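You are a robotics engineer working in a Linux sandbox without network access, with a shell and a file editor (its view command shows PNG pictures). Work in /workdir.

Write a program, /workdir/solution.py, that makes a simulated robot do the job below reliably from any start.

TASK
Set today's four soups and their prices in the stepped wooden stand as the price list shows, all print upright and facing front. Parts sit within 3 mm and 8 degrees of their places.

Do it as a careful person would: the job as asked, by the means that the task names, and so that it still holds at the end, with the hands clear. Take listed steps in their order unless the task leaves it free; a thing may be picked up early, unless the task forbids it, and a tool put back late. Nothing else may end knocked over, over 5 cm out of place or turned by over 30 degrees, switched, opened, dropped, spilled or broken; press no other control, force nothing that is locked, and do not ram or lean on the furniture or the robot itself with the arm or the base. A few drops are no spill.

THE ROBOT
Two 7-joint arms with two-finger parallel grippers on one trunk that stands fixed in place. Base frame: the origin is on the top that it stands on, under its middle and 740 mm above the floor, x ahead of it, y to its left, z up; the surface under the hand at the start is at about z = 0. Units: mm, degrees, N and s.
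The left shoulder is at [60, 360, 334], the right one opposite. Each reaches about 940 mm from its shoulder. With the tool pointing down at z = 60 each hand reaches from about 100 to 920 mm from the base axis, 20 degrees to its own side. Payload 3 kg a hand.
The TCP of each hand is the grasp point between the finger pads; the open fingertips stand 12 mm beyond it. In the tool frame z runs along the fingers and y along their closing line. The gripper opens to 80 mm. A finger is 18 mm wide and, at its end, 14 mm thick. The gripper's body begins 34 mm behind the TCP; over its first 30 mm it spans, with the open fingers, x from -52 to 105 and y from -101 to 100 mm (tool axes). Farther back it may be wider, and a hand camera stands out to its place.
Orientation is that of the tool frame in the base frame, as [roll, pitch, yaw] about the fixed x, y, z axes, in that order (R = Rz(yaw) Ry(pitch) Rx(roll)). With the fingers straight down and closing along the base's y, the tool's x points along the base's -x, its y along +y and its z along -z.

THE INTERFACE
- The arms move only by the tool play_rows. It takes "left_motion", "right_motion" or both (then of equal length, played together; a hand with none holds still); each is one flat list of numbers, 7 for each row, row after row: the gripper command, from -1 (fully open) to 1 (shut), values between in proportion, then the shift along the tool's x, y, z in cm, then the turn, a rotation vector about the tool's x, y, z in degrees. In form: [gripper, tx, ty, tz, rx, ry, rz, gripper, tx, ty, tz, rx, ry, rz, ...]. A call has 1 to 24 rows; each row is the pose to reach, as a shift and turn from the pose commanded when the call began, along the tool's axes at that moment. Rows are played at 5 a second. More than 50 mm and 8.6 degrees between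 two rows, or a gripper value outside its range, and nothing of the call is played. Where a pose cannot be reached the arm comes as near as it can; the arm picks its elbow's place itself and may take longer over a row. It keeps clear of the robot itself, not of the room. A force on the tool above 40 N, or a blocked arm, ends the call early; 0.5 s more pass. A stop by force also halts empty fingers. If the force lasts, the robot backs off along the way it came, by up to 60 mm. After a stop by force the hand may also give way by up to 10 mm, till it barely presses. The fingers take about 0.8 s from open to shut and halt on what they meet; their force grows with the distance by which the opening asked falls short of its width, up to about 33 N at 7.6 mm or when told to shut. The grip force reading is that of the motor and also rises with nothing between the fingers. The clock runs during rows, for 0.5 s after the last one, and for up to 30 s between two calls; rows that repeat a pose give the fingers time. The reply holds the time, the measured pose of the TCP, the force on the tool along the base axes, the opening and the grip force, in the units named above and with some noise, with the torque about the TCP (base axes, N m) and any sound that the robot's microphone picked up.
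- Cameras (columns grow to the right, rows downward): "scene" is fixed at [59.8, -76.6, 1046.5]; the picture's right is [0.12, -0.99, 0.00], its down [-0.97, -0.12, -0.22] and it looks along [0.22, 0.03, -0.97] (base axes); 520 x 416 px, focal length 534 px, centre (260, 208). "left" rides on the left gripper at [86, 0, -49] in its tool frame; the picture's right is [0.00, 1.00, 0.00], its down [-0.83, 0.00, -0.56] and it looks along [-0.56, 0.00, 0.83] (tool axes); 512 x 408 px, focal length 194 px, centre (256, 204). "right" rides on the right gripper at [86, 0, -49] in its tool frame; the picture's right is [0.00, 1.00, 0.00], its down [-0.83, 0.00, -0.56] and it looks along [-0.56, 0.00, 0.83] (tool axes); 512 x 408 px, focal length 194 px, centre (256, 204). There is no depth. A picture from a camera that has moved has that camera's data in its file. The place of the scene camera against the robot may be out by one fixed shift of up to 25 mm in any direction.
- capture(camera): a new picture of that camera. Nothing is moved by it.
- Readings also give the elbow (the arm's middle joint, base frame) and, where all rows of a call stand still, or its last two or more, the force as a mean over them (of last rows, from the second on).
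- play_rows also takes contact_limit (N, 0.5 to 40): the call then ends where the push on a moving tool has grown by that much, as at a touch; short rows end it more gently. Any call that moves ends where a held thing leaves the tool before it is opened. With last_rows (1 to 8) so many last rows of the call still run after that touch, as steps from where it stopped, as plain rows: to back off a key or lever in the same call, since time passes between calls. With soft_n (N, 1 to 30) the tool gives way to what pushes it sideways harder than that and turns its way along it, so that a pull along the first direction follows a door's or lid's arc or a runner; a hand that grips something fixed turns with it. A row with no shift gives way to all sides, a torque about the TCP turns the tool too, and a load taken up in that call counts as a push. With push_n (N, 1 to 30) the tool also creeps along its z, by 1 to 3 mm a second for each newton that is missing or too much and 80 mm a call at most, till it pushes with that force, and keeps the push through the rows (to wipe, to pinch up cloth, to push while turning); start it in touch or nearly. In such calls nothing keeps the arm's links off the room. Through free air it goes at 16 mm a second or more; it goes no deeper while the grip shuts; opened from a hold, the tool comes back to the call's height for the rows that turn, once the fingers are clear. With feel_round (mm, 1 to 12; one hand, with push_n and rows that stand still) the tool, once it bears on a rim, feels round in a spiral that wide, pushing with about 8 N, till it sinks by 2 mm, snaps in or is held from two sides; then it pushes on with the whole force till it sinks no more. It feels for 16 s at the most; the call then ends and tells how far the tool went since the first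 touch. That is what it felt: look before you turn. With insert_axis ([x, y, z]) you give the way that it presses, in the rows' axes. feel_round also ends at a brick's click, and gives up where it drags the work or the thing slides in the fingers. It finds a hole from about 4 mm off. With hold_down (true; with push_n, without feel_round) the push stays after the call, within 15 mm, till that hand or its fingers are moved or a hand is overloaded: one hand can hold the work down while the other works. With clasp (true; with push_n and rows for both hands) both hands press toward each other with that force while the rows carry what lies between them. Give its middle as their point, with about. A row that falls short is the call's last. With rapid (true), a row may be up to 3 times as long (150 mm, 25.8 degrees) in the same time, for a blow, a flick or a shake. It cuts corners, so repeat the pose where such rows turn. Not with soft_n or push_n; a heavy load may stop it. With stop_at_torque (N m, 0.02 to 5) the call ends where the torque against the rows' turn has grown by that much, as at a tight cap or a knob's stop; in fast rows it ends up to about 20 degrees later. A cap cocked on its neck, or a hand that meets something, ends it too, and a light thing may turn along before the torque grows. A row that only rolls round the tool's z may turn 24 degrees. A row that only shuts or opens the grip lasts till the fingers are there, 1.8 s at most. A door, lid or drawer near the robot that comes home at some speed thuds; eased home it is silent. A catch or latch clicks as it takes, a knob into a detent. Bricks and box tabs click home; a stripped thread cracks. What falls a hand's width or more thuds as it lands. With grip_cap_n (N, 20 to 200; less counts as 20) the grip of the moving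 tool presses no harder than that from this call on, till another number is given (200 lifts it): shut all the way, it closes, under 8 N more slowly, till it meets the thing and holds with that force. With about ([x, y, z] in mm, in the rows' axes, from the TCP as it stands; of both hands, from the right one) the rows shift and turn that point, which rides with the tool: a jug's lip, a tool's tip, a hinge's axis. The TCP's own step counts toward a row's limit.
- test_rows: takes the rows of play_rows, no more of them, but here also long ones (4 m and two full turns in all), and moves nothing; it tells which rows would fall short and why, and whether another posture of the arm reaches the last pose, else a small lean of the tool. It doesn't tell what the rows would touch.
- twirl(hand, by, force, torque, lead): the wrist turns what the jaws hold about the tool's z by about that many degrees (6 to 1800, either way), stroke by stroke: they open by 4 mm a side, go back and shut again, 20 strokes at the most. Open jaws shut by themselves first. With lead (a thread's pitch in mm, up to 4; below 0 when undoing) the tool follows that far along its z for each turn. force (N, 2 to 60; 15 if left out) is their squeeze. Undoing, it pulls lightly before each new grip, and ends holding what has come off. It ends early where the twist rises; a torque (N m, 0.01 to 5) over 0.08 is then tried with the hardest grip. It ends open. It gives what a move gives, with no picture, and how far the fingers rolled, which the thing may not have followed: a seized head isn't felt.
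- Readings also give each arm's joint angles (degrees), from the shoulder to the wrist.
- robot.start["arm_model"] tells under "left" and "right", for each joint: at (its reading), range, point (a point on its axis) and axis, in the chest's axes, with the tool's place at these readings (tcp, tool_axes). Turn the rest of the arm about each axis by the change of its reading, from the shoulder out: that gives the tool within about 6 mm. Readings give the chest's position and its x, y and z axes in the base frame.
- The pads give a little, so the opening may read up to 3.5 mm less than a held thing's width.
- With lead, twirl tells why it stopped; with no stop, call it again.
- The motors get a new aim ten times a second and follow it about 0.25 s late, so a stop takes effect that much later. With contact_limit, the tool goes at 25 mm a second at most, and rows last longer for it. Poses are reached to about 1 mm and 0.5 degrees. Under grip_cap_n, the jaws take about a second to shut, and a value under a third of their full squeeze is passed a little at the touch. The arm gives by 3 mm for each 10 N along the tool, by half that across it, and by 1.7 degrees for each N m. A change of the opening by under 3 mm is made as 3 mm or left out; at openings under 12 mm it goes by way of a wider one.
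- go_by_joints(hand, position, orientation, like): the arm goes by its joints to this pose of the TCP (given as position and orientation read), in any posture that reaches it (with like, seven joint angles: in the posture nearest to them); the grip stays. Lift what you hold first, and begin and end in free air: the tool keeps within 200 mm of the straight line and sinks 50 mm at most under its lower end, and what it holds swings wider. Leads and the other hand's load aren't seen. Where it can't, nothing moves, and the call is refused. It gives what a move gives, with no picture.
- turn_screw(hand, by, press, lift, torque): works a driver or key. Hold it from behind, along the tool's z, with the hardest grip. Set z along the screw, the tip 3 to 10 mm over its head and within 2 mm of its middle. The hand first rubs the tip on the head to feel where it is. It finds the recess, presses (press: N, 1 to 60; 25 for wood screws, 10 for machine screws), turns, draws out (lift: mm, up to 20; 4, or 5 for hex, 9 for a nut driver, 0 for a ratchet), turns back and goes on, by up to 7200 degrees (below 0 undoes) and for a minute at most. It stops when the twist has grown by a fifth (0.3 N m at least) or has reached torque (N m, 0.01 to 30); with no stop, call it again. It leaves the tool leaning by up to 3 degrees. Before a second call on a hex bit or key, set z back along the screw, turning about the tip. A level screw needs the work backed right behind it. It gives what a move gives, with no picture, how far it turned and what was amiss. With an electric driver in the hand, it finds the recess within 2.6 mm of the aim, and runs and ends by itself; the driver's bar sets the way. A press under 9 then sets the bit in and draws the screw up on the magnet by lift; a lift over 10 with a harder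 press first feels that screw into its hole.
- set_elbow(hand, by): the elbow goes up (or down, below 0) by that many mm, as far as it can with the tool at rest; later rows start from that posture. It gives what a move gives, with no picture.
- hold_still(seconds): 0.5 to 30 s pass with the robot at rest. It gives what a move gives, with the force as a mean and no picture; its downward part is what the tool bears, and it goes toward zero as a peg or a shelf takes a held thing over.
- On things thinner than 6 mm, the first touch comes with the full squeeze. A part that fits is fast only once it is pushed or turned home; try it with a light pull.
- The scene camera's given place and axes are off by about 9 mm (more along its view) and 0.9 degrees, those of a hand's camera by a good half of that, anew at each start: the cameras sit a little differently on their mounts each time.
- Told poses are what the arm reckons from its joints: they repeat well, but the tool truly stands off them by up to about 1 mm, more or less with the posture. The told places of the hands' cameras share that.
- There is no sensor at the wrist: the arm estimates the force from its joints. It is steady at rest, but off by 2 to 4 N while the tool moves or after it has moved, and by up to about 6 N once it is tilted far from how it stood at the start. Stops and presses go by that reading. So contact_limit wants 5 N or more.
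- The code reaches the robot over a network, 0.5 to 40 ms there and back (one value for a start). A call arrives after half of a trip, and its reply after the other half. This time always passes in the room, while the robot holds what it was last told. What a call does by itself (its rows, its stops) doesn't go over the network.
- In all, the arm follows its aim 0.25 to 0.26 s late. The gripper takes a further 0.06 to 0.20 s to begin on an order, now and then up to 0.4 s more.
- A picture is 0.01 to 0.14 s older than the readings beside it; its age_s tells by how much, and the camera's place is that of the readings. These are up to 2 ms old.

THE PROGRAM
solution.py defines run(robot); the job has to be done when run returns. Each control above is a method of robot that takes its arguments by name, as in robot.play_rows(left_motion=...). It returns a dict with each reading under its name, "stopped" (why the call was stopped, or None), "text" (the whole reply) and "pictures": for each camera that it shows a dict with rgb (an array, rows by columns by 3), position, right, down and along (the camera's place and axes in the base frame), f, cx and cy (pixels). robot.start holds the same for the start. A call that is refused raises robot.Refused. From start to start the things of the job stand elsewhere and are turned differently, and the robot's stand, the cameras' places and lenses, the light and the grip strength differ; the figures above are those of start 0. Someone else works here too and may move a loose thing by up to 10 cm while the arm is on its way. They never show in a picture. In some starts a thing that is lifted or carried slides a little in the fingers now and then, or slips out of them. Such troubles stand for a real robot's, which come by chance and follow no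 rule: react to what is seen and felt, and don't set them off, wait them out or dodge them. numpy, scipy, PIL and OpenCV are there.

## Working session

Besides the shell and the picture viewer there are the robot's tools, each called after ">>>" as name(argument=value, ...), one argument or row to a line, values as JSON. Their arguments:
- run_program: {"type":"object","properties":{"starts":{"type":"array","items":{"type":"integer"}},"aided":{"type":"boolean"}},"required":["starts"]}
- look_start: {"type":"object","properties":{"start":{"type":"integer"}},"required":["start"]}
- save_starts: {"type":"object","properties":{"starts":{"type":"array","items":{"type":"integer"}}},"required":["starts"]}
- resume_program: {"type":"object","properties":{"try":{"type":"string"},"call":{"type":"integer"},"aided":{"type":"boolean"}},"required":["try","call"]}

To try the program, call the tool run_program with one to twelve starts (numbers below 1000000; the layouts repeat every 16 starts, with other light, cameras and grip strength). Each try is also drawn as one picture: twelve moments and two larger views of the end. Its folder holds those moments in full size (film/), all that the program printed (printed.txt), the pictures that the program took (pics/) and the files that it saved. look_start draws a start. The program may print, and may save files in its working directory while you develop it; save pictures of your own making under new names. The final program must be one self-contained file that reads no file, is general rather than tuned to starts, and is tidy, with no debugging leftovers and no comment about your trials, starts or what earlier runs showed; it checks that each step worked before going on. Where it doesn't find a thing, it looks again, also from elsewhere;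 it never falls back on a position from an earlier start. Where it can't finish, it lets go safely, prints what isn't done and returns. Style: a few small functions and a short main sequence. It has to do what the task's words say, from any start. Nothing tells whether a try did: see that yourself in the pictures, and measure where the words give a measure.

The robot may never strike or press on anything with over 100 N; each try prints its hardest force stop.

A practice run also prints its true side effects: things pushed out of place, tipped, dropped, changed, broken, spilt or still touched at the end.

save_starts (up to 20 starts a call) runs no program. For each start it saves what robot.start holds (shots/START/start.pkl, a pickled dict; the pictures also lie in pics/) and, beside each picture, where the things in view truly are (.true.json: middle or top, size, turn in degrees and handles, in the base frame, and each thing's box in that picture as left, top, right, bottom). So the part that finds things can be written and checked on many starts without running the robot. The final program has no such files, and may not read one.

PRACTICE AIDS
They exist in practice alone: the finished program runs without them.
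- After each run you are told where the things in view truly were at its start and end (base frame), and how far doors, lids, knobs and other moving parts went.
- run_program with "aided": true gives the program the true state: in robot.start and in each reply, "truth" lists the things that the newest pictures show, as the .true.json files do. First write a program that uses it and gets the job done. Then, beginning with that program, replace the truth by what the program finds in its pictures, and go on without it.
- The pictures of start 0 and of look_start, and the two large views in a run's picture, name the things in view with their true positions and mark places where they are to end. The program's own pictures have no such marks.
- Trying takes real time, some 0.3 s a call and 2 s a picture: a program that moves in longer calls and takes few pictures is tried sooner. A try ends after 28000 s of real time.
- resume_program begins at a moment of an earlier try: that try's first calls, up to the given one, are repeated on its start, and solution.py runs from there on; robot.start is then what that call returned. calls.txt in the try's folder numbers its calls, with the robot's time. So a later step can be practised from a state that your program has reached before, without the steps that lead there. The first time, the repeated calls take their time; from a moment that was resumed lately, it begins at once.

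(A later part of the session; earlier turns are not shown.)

```bash
cd /workdir; cat src/h_trays.py
```

```text
# ------------------------------------------------------------------ parts that have fallen

class Clue:
    """What a picture tells of a part that is not yet known, given the things that are."""

    def __init__(self, view, things, solids):
        ground = np.clip(np.maximum(2 * view.table - 0.8, -1.25 * view.green - 0.75), 0, 1)
        colourless = np.float32(np.clip(2 - 2 * np.abs(view.green), 0, 1) * (1 - ground))
        self.view, self.depths = view, view.depths(solids)
        self.usable = view.usable & np.isinf(view.depths([(where, half + 1.5) for where, half in things]))
        self.foreign = self.usable * cv2.morphologyEx(colourless, cv2.MORPH_OPEN, np.ones((3, 3)))
        self.ground = self.usable * ground

    def cover(self, image, poses, points, normals):
        """The sum of an image over what the picture would show of a surface in these poses."""
        view, local = self.view, inverse(self.view.camera) @ poses
        spots = apply(local, points)
        facing = np.maximum(-(unit(local[:, None, :3, 3]) @ local[:, :3, :3] @ normals.T)[:, 0], 0)
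        columns, rows = np.int32(np.clip(view.centre + 0.5 + view.focal * spots[..., :2] / spots[..., 2:], 0, view.size - 1)).T
        return (facing * image[rows, columns].T * (spots[..., 2] < self.depths[rows, columns].T + 2)).sum(1)


def skin(half):
    """Points spread over a box, and their normals, which are so long that its outline covers about 1."""
    part, points, normals = Part(half, None), [], []
    for face, size in zip(part.faces, part.sizes):
        counts = np.ceil(size[:2] / (3.2 if part.bar else 2.2))
        points.append(apply(face, grid(*[((2 * np.arange(n) + 1) / n - 1) * s for n, s in zip(counts, size)], [0])))
        normals += [face[:3, 2] * size[0] * size[1] / len(points[-1])] * len(points[-1])
    return np.concatenate(points), np.array(normals) * 4 / norm(normals, axis=1).sum()


def suspects(world, clues, bar):
    """Yields the points at which most pictures show something new that is as bright as a bar, or as dark as a block."""
    heights, votes = np.arange(8, 140, 8), []
    tones = [clue.view.shade > 0.55 if bar else cv2.erode(clue.view.shade, np.ones((7, 7))) < 0.6 for clue in clues]
    for z in heights:
        showing = sum(clue.view.chart(clue.foreign * tone, z) for clue, tone in zip(clues, tones))
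        looking = sum(clue.view.chart(clue.usable, z) for clue in clues)
        votes.append(blur(showing / (looking + 1), 2.5) * world.table_cells())
    votes = np.array(votes)
    while votes.max() > 0.25:
        layer, row, column = np.unravel_index(votes.argmax(), votes.shape)
        yield np.r_[CELLS[row, column], heights[layer]]
        votes[:, norm(CELLS - CELLS[row, column], axis=2) < (70 if bar else 30)] = 0


def fit_stray(half, spot, clues, solids, random):
    """The pose near a spot in which a part best fills the new outlines in the pictures, resting on the solids."""
    surface, images, (places, sizes) = skin(half), [clue.foreign - clue.ground for clue in clues], stack(solids)
    near = point_gaps(spot[None], places, sizes)[0] < 2 * norm(half) + 10

    def merit(poses):
        gaps = box_gaps(poses[:, None], half[None], (places[near], sizes[near]), 0.0)[:, 0]
        return np.mean([clue.cover(image, poses, *surface) for clue, image in zip(clues, images)], 0) \
            + 0.04 * np.minimum(gaps + 0.7, 0) - 0.002 * poses[:, 2, 3]

    poses = shift(*spot) @ twist(random.normal(0, (5, 5, 9, 150, 150, 150), (1500, 6))) \
        @ twist(np.outer(random.uniform(-0.8, 0.8, 1500), (half[0], 0, 0, 0, 0, 0)))
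    return climb(poses, merit, np.r_[2 + half / 6, 18, [min(18, 450 / half[0])] * 2], np.geomspace(150, 8, 25), random)[0]


def gather_clues(rig, views, without=None):
    """The clues in these views, and the solids that a fallen part may rest on."""
    world = rig.world
    things = world.contents(without) + [list_box(world.board)] + world.feet
    solids = things + stand_solids(world.stand) + MAST_BOXES + [slab(0)]
    beyond = [box((-FAR, -50), (-FAR, FAR), (-1, 0)), box((-FAR, FAR), (-FAR, world.edges[1] + 10), (-1, 0))]
    return [Clue(view, things + world.props + walls(*world.edges)[1:] + beyond, solids) for view in views], solids


def circle(rig, spot, half):
    """Yields views of a spot from all sides."""
    for lean, heading in ((0, 0), (50, 0), (50, 90), (50, 180), (50, 270)):
        face = pose(spot + 8 * UP, (rig.world.stand @ turn(2, heading) @ turn(0, lean))[:3, :3])
        if view := rig.look(rectangles(face, (half[0] + 15,) * 2)[None], gain([0], 1.6), 0.02, whole=False):
            yield view


def examine(rig, spot, half):
    """Look at a spot from all sides; gives the part that lies there, if there is one."""
    world, views = rig.world, list(circle(rig, spot, half))
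    if len(views) < 3:
        return None
    clues, solids = gather_clues(rig, views)
    part = Part(half, fit_stray(half, spot, clues, solids, rig.random))
    filled, empty, around = (np.mean([clue.cover(getattr(clue, image), part.pose[None], *skin(half + margin)) for clue in clues])
                             for image, margin in (("foreign", 0), ("ground", 0), ("foreign", 10)))
    note("stray", part.bar, spot, part.pose[:3, 3], part.pose[2, :3], filled, empty, around, part.has_its_colour(views, world.screens()))
    if filled > max(0.15, 3 * empty, 1.6 * around) and part.has_its_colour(views, world.screens()):
        level = Part(half, settled(part, part.pose))
        rests = coincide(part.pose, level.pose)
        if world.begun() or rests and abs(level.pose[2, 2]) > 0.99:
            part.stray = not (rests and level.settle(views, world.screens()) > 0.6 and coincide(part.pose, level.pose))
            return part if part.stray else level


def find_strays(rig):
    """Search for the parts that are not accounted for: they may lie on the stand, or lean on something."""
    world = rig.world
    for half in (BAR, BLOCK):
        for _ in range(4):
            if not world.lacks(half is BAR):
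                break
            spots = first(suspects(world, gather_clues(rig, world.views)[0], half is BAR), 3)
            part = first(filter(None, (examine(rig, spot, half) for spot in spots)))
            if not part:
                break
            world.parts.append(part)
            if not part.stray:
                part.study(world.views, world.screens(part))
                read_parts(rig, [part])


def looks_askew(world, part, seat, views):
    """Whether these views suggest that a part is raised or tilted from its seat."""
    guesses = [seat] + [seat @ shift(z=4.5) @ turn(1, tilt) for tilt in (20, -20) if not part.bar]
    fits = [fit(guess, [2, 1, 3, 1, 4, 1], views, part.model(world.screens(part)), [3, 2, 2]) for guess in guesses]
    seen, share = max(fits, key=lambda found: found[1] + 0.15 * (found is fits[0]))
    note("seated", seat[:3, 3], len(views), *[np.r_[f[1] * 100, between(seat, f[0])[[0, 2, 4]]] for f in fits])
    rise, tilt = between(seat, seen)[[2, 4]]
    return share > 0.6 and (rise > 4.5 or part.bar and abs(tilt) > 1.4)


def check_seat(rig, place, views):
    """Strike off a part that looks askew in these views, and also from all sides."""
    world, part, seat = rig.world, rig.world.placed[place], rig.world.pocket(place)
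    if looks_askew(world, part, seat, views):
        world.forget(part)
        if looks_askew(world, part, seat, list(circle(rig, seat[:3, 3], part.half)) or views):
            raise Trouble("a part does not sit in its pocket")
        world.placed[place] = part


def inspect_stand(rig):
    """Look into the stand, and strike off the parts that are no longer in their pockets."""
    world = rig.world
    views = [rig.look(rectangles(world.stand @ shift(x, z=50), (90, 115))[None], gain([0], 1.2), heading=heading)
             for x, heading in ((-70, 0), (70, 90), (-70, 180), (70, 270))]
    views = list(filter(None, views))
    for place, part in list(world.placed.items()):
        clues, _ = gather_clues(rig, views, part)
        filled, empty = (sum(clue.cover(getattr(clue, image), world.pocket(place)[None], *skin(part.half)) for clue in clues)
                         for image in ("foreign", "ground"))
        note("inspect", place, filled[0], empty[0])
        if empty > filled * (0.5 if part.bar else 5) + 0.1:
            world.forget(part)
        else:
            check_seat(rig, place, views)
```

```bash
cd /workdir; cat src/j_handle.py src/k_job.py
```

```text
# ------------------------------------------------------------------ handling

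@contextlib.contextmanager
def visit(rig, arm, approach):
    """Hover over a site, and be above it again afterwards; an approach that goes wrong is not tried again."""
    planned = approach.way[0]
    try:
        rig.travel(arm, approach.posture)
        try:
            yield
        finally:
            for tool in approach.way[1:]:
                if tool[2, 3] > rig.tool(arm)[2, 3] + 3:
                    rig.slide(arm, tool, 15)
    except (NoWay, Misfit):
        arm.failures.append(planned)
        raise


def lower(rig, arm, tools, short=0.0):
    """Go down along these poses until a touch, which may come up to short before the last one."""
    for tool in tools:
        if not rig.can_slide(arm, tool):
            raise NoWay(f"the {arm.name} arm cannot go down here")
        touched = rig.slide(arm, tool, 3 if tool is tools[-1] else 12, contact_limit=TOUCH)
        if touched and rig.tool(arm)[2, 3] > tools[-1][2, 3] + short + 1.5:
            raise Misfit("the hand met something on its way down")


def let_go(rig, arm, opening):
    arm.load = None
    rig.grip(arm, opening)


def take(rig, move):
    """Grip a part where a last picture shows it, and lift it."""
    world, arm, grasp, part = rig.world, move.arm, move.grasp, move.grasp.part
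    rig.grip(arm, move.pick.opening)
    with visit(rig, arm, move.pick):
        seen, view, screens = copy.copy(part), rig.picture(arm), world.screens(part)
        if part in world.parts and not part.stray and view.sees(part.inner_points(), screens).mean() > 0.3:
            share = seen.settle([view], screens)
            note("take", share, between(part.pose, seen.pose)[[0, 1, 5]], rig.joints(arm).round())
            if share < 0.45 or not coincide(part.pose, seen.pose):
                raise Misfit("a part is no longer where it was")
        way = move.pick.way = [seen.pose @ inverse(part.pose) @ tool for tool in move.pick.way]
        lower(rig, arm, way[-2::-1])
        miss = between(rig.tool(arm), way[0])
        rig.grip(arm, 0)
        note("gripped", arm.opening, grasp.width, grasp.span, miss)
        part.handled, world.views = True, []
        if not grasp.width - 4 < arm.opening < grasp.span + 6 or rig.slide(arm, way[1], contact_limit=2.5 * TOUCH):
            rig.grip(arm, move.pick.opening)
            raise Misfit("the fingers did not get a part free")
        grasp.in_hand = twist(miss * (1, 0, 1, 0, 1, 0)) @ grasp.in_hand
        arm.load, part.stray = grasp, False
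        part.sharp *= part.upright
        world.forget(part)


def set_down(rig, arm, put):
    """Leave the held part on the table, and see how it stands."""
    world, part = rig.world, arm.load.part
    with visit(rig, arm, put):
        lower(rig, arm, put.way[-2:0:-1] + [shift(z=-8) @ put.way[0]], 36)
        note("set", between(put.way[0], rig.tool(arm))[:3])
        let_go(rig, arm, put.opening)
    part.pose, part.moves = settled(part, put.where), part.moves + 1
    world.parts.append(part)
    world.views = []
    above = shift(*part.pose[:2, 3], 2 * part.pose[2, 3] + 2)
    rig.look(rectangles(above, (part.half[0] + 15,) * 2)[None], gain([0], 1.1), arms=[arm])
    part.refit(world.views, world.screens(part))
    note("stands", between(put.where, part.pose))
    if not part.is_there(world.views, world.screens(part)):
        raise Trouble("a part did not stay where it was set down")
    read_parts(rig, [part])


def sweep_with(rig, move):
    """Lower the held bar's end behind a part, push the part along, and come back the same way."""
    with visit(rig, move.arm, move.put):
        lower(rig, move.arm, move.put.way[-2::-1])
        rig.slide(move.arm, move.end, 12, contact_limit=TOUCH)
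        rig.slide(move.arm, move.put.way[0], 12, contact_limit=TOUCH)


def look_at_stand(rig, arm):
    """Take a picture from where the hand is, and correct the stand's place by it."""
    world, view = rig.world, rig.picture(arm)
    stand, share, _ = world.fit_stand([view])
    note("aim", share, between(world.stand, stand)[[0, 1, 5]])
    if share > 0.6:
        world.stand = stand
    return view


def insert(rig, arm, put, place):
    """Seat the held part in its pocket, by feel if it meets the rim, and see that it sits there."""
    world, grasp = rig.world, arm.load

    def seat(height=0.0):
        return shift(z=height) @ world.pocket(place) @ inverse(grasp.in_hand)

    def height():
        return rig.tool(arm)[2, 3] - seat()[2, 3]

    with visit(rig, arm, put):
        look_at_stand(rig, arm)
        put.way = [seat() @ inverse(put.way[0]) @ tool for tool in put.way]
        lower(rig, arm, put.way[-2:0:-1] + [seat(POCKET_DEPTH + 5)])
        look_at_stand(rig, arm)
        lower(rig, arm, [seat(POCKET_DEPTH + 3), seat(-3)], POCKET_DEPTH + 9)
        note("insert", between(world.pocket(place), rig.tool(arm) @ grasp.in_hand), rig.reading[arm.name + "_wrist_force"])
        if height() > 2.5:
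            rig.push_down(arm, np.zeros((4, 3)), feel_round=4)
            note("felt", between(world.pocket(place), rig.tool(arm) @ grasp.in_hand), str(rig.reading["stopped"])[:80])
        if grasp.part.bar:
            wiggle = 1.25 * np.r_[0, 1, 2, 2, 1, 0, -1, -2, -2, -1, 0]
            draw = np.r_[1.5, 3, 3] * inverse(grasp.in_hand)[0, 3] / BAR[0]  # towards the held end, so that the other drops in
            rig.push_down(arm, np.outer(np.r_[wiggle, draw], world.stand[:3, 0]))
            note("wiggled", between(world.pocket(place), rig.tool(arm) @ grasp.in_hand), str(rig.reading["stopped"])[:80])
        if height() > 4:
            raise NoWay("a part did not go into its pocket")
        let_go(rig, arm, put.opening)
        world.placed[place] = grasp.part
    check_seat(rig, place, [look_at_stand(rig, arm)])
    for arm in rig.arms:
        arm.dead_ends, arm.failures = [], []


def free_hands(rig):
    """Set down whatever a hand still holds."""
    for arm in rig.arms:
        for spot, yaw in itertools.product(free_spots(rig, arm.load.part) if arm.load else (), range(0, 360, 60)):
            if grasp := arm.load:
                if put := Site(rig, grasp.part, resting(spot @ turn(2, yaw), grasp.part.half, grasp.attitude)).put(arm, grasp):
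                    with contextlib.suppress(NoWay):
                        set_down(rig, arm, put)
        if arm.load:
            raise Trouble("there is no room to set a part down")


# ------------------------------------------------------------------ the job

READABLE = 0.55  # pixels a millimetre
NEAR = 150.0  # parts farther apart are not in each other's way
PATIENCE, DETOURS = 14, 8  # rounds without progress, and moves without progress in a round


def agreement(wanted, part):
    """Above 0 where a part is seen to stand upright and to bear this print; the lower, the less likely it does."""
    if wanted is None or not (part.upright and part.sharp[BOTTOM] and part.sharp[FRONT]):
        return -0.08
    margin = 1 - mismatch(wanted, part.print) / (0.5 if part.bar else 0.65)
    return margin if part.sharp[FRONT] > READABLE else min(margin / 2, -0.01)


def match(world):
    """The loose part for each empty pocket: one whose print agrees, else one worth a better look, else none."""
    places = [place for place in world.wanted if place not in world.placed]
    scores = np.c_[np.full((len(places), len(world.parts)), -9.0), np.full((len(places),) * 2, -3.0)]
    for (row, place), (column, part) in itertools.product(enumerate(places), enumerate(world.parts)):
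        if part.bar == (place[1] == 0):
            score = agreement(world.wanted[place], part)
            least = 0 if part.handled or world.misses(part.bar) else -0.3 * (world.setbacks + 2 * (not part.bar))
            scores[row, column] = score + 2 if score > 0 else score if part.sharp[FRONT] < 0.7 or score > least else -9
    return {places[row]: world.parts[column] for row, column in zip(*linear_sum_assignment(scores, maximize=True))
            if column < len(world.parts)}


def will_be_hemmed_in(rig, part):
    """Whether no hand could get at a part with all pockets filled; it says so only a few times."""
    if part.warnings:
        full = rig.imagine(parts=[], placed={place: Part(BLOCK if place[1] else BAR, None) for place in rig.world.wanted})
        part.warnings = 0 if can(Site.pick, full, part, part.pose) else part.warnings - 1
    return part.warnings > 0


def relay(rig, part, end=None, avoid=()):
    """Set a part down in the open, away from the poses to avoid; tells whether that was possible.

    If it is bound for a pose, it is left nearer to upright, and where it can be read and taken on.
    """
    site = Site(rig, part, part.pose)
    onward = [] if end is None else first(Site(rig, part, end).moves(Site.put, grasps(part, end)), 4)
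    spots = [spot for spot in free_spots(rig, part)
             if all(norm(spot[:2, 3] - where[:2, 3]) > NEAR + part.half[0] for where in avoid)]

    def suits(target):
        if end is None:
            return True
        if turns_needed(part, target.where):
            level = settled(part, target.where)
            return plan_relay(Site(rig, part, level), ways_to_right(part, level), [shift(*level[:2, 3])], suits)
        if turns_needed(part, part.pose):
            return True
        front = rectangles(target.where @ part.faces[FRONT], part.half[::2])[None]
        looks = (value for arm in rig.arms for value, _ in rig.viewpoints(arm, front, gain([0], 1)))
        return (not onward or any(target.put(move.arm, move.grasp) for move in onward)) \
            and (part.sharp[FRONT] > 0.7 or any(value > 0.6 for value in looks))

    kinds = [ways_to_right(part, part.pose), grasps(part, part.pose)] * (not part.stray)
    kinds += [rough_grasps(site) for _ in range(4)]  # these are found by chance
    if move := first(filter(None, (plan_relay(site, holds, spots, suits) for holds in kinds))):
        note("relay", move.arm.name, part.pose[:3, 3], part.pose[2, :3], move.put.where[:3, 3], move.cost, move.put.cost)
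        take(rig, move)
        set_down(rig, move.arm, move.put)
    return bool(move)


def movable(world, where, lowest=0):
    """The parts that may be moved for the sake of another pose: loose ones that are needed, and those from this step up."""
    for place, part in world.placed.items():
        part.pose = world.pocket(place)
    return [part for part in match(world).values() if not (part.stray or part.pose is where)] \
        + [part for place, part in world.placed.items() if place[0] >= lowest]


def rake_out(rig, part):
    """Sweep a part into the open with a bar, if no hand would get at it even with the other parts away."""
    bars = [bar for bar in movable(rig.world, part.pose) if bar.bar]
    if underside(*part.box) < 8 and not can(Site.pick, rig.imagine(parts=[], placed={}), part, settled(part, part.pose)):
        if move := first(filter(None, (plan_rake(rig, part, bar) for bar in bars))):
            note("rake", move.arm.name, part.pose[:3, 3], move.end[:3, 3] - move.put.way[0][:3, 3], move.put.where[:3, 0], move.cost, move.put.cost)
            take(rig, move)
            sweep_with(rig, move)
            part.handled, part.pose = True, move.end @ inverse(move.put.way[0]) @ part.pose
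            raise Trouble("a part has been swept out of a tight place")


def make_room(rig, where, lowest=0):
    """Move a part away from a pose that no hand gets to."""
    above = where[None, :3, 3] + 60 * UP
    gaps = {part: point_gaps(above, *stack([part.box]))[0, 0] for part in movable(rig.world, where, lowest)}
    note("room", where[:3, 3], sorted(gaps.values())[:4])
    if not any(relay(rig, part, avoid=[where]) for part in sorted(gaps, key=gaps.get)[:8] if gaps[part] < NEAR):
        raise Trouble("no hand can get at a part or a pocket")


def clear_strays(rig):
    """Bring a fallen part onto the open table; tells whether there was one."""
    strays = sorted((part for part in rig.world.parts if part.stray), key=lambda part: -part.pose[2, 3])
    while strays and not any(relay(rig, part) for part in strays):
        rake_out(rig, strays[0])
        make_room(rig, strays[0].pose)
    return bool(strays)


def deliver(rig, part, place):
    """Put a part into its pocket, if it is read and one grasp does it."""
    if move := agreement(rig.world.wanted[place], part) > 0 and plan_move(rig, part, rig.world.pocket(place)):
        note("==", place, move.arm.name, part.pose[:2, 3], move.cost, agreement(rig.world.wanted[place], part))
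        take(rig, move)
        insert(rig, move.arm, move.put, place)
    return bool(move)


def fill_next(rig):
    """Make a move towards filling the stand, from its lowest step up and from the mast outwards; tells if there was one."""
    world, matches = rig.world, match(rig.world)
    gap = min((place[0] for place in set(world.wanted) - set(world.placed) - set(matches) if world.setbacks < 4), default=9)
    posts = np.array([(0, 0)] + [arm.shoulder[:2] for arm in rig.arms])
    place = min(matches, key=lambda place: (place[0], norm(world.pocket(place)[:2, 3] - posts, axis=1).min()), default=None)
    if place is None or place[0] > gap:
        return False
    part, end = matches[place], world.pocket(place)
    for its, other in matches.items():
        if other is not part and will_be_hemmed_in(rig, other) and (relay(rig, other, world.pocket(its)) or rake_out(rig, other)):
            return True
    while not can(Site.put, rig, part, end):
        make_room(rig, end, place[0] + 1)
    while not (deliver(rig, part, place) or relay(rig, part, end)):
        rake_out(rig, part)
        make_room(rig, part.pose)
    return True


def displaced_spares(world):
    """Yields the loose parts that the robot has moved or knocked, each with the pose that it came from."""
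    for part in world.parts:
        kin = [other for other in world.originals if other.bar == part.bar and other not in world.placed.values()]
        original = max(kin, default=part, key=lambda other: (other is part) + agreement(other.print, part)
                       - norm(other.home[:3, 3] - part.pose[:3, 3]) / 1e5)
        distance, angle = norm(between(original.home, part.pose).reshape(2, 3), axis=1)
        toppled = original.home[2, 2] > 0.99 and not part.upright
        if toppled or (distance > 25 or angle > 18) and (original.handled or part.handled or distance < 30):
            yield part, original.home


def put_back_next(rig):
    """Make a move towards putting a spare part back; tells whether there was one."""
    for part, home in displaced_spares(rig.world):
        if move := part.upright and part.sharp[BACK] and part.sharp[BOTTOM] and plan_move(rig, part, home):
            note("back", part.pose[:3, 3], home[:3, 3])
            take(rig, move)
            set_down(rig, move.arm, move.put)
        elif not relay(rig, part, home):
            raise Trouble("no hand can get at a spare part")
        return True


def look_around(rig):
    """Find out afresh where everything is."""
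    world = rig.world
    world.headroom = 35 * world.lacks(bar=True)
    if world.setbacks > 1 and len(match(world)) < len(world.wanted) - len(world.placed):
        for part in set(world.parts) - set(match(world).values()):
            part.sharp[:] = 0
    get_bearings(rig)
    if world.placed:
        inspect_stand(rig)
    survey(rig)
    find_strays(rig)
    world.headroom = 0
    world.clutter = [box(*np.transpose(tile), (0, PROP_HEIGHT)) for tile in tiles(world.unexplained(), 50)]
    if not world.begun():
        world.originals, world.props = list(world.parts), world.clutter
        for part in world.parts:
            part.home = part.pose


def work(rig):
    """Look around, then move parts as long as all goes well; tells whether the job was found done."""
    world = rig.world
    world.settled = False
    free_hands(rig)
    look_around(rig)
    counts = []
    while counts[-DETOURS:].count(len(world.placed)) < DETOURS and len(counts) < 60:
        counts.append(len(world.placed))
        full = len(world.placed) == len(world.wanted)
        try:
            if not (clear_strays(rig) or (put_back_next(rig) if full else fill_next(rig))):
                return full and len(counts) == 1
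        except NoWay:
            free_hands(rig)


def persevere(rig):
    """Work in rounds, as long as they bring progress; tells whether the job got done."""
    world, most = rig.world, 0
    while world.setbacks < PATIENCE:
        try:
            if work(rig):
                return True
        except Trouble as trouble:
            print("Looking again:", trouble)
        world.setbacks = 0 if len(world.placed) > most else world.setbacks + 1
        most = max(most, len(world.placed))
    return False


def left_to_do(world):
    empty = [f"step {step + 1} pocket {column + 1}" for step, column in world.wanted if (step, column) not in world.placed]
    return ", ".join(empty) or ("putting the spare parts back" if world.wanted else "reading the price list")


def withdraw(rig):
    """Set down what the hands hold, and raise them out of the way."""
    for step in [free_hands] + [functools.partial(Rig.rest, arm=arm) for arm in rig.arms]:
        try:
            step(rig)
        except Trouble as trouble:
            print("Not done: clearing the hands, as", trouble)


def run(robot):
    rig = Rig(robot)
    rig.raise_hands()
    if not persevere(rig):
        print("Not done:", left_to_do(rig.world))
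    withdraw(rig)
```

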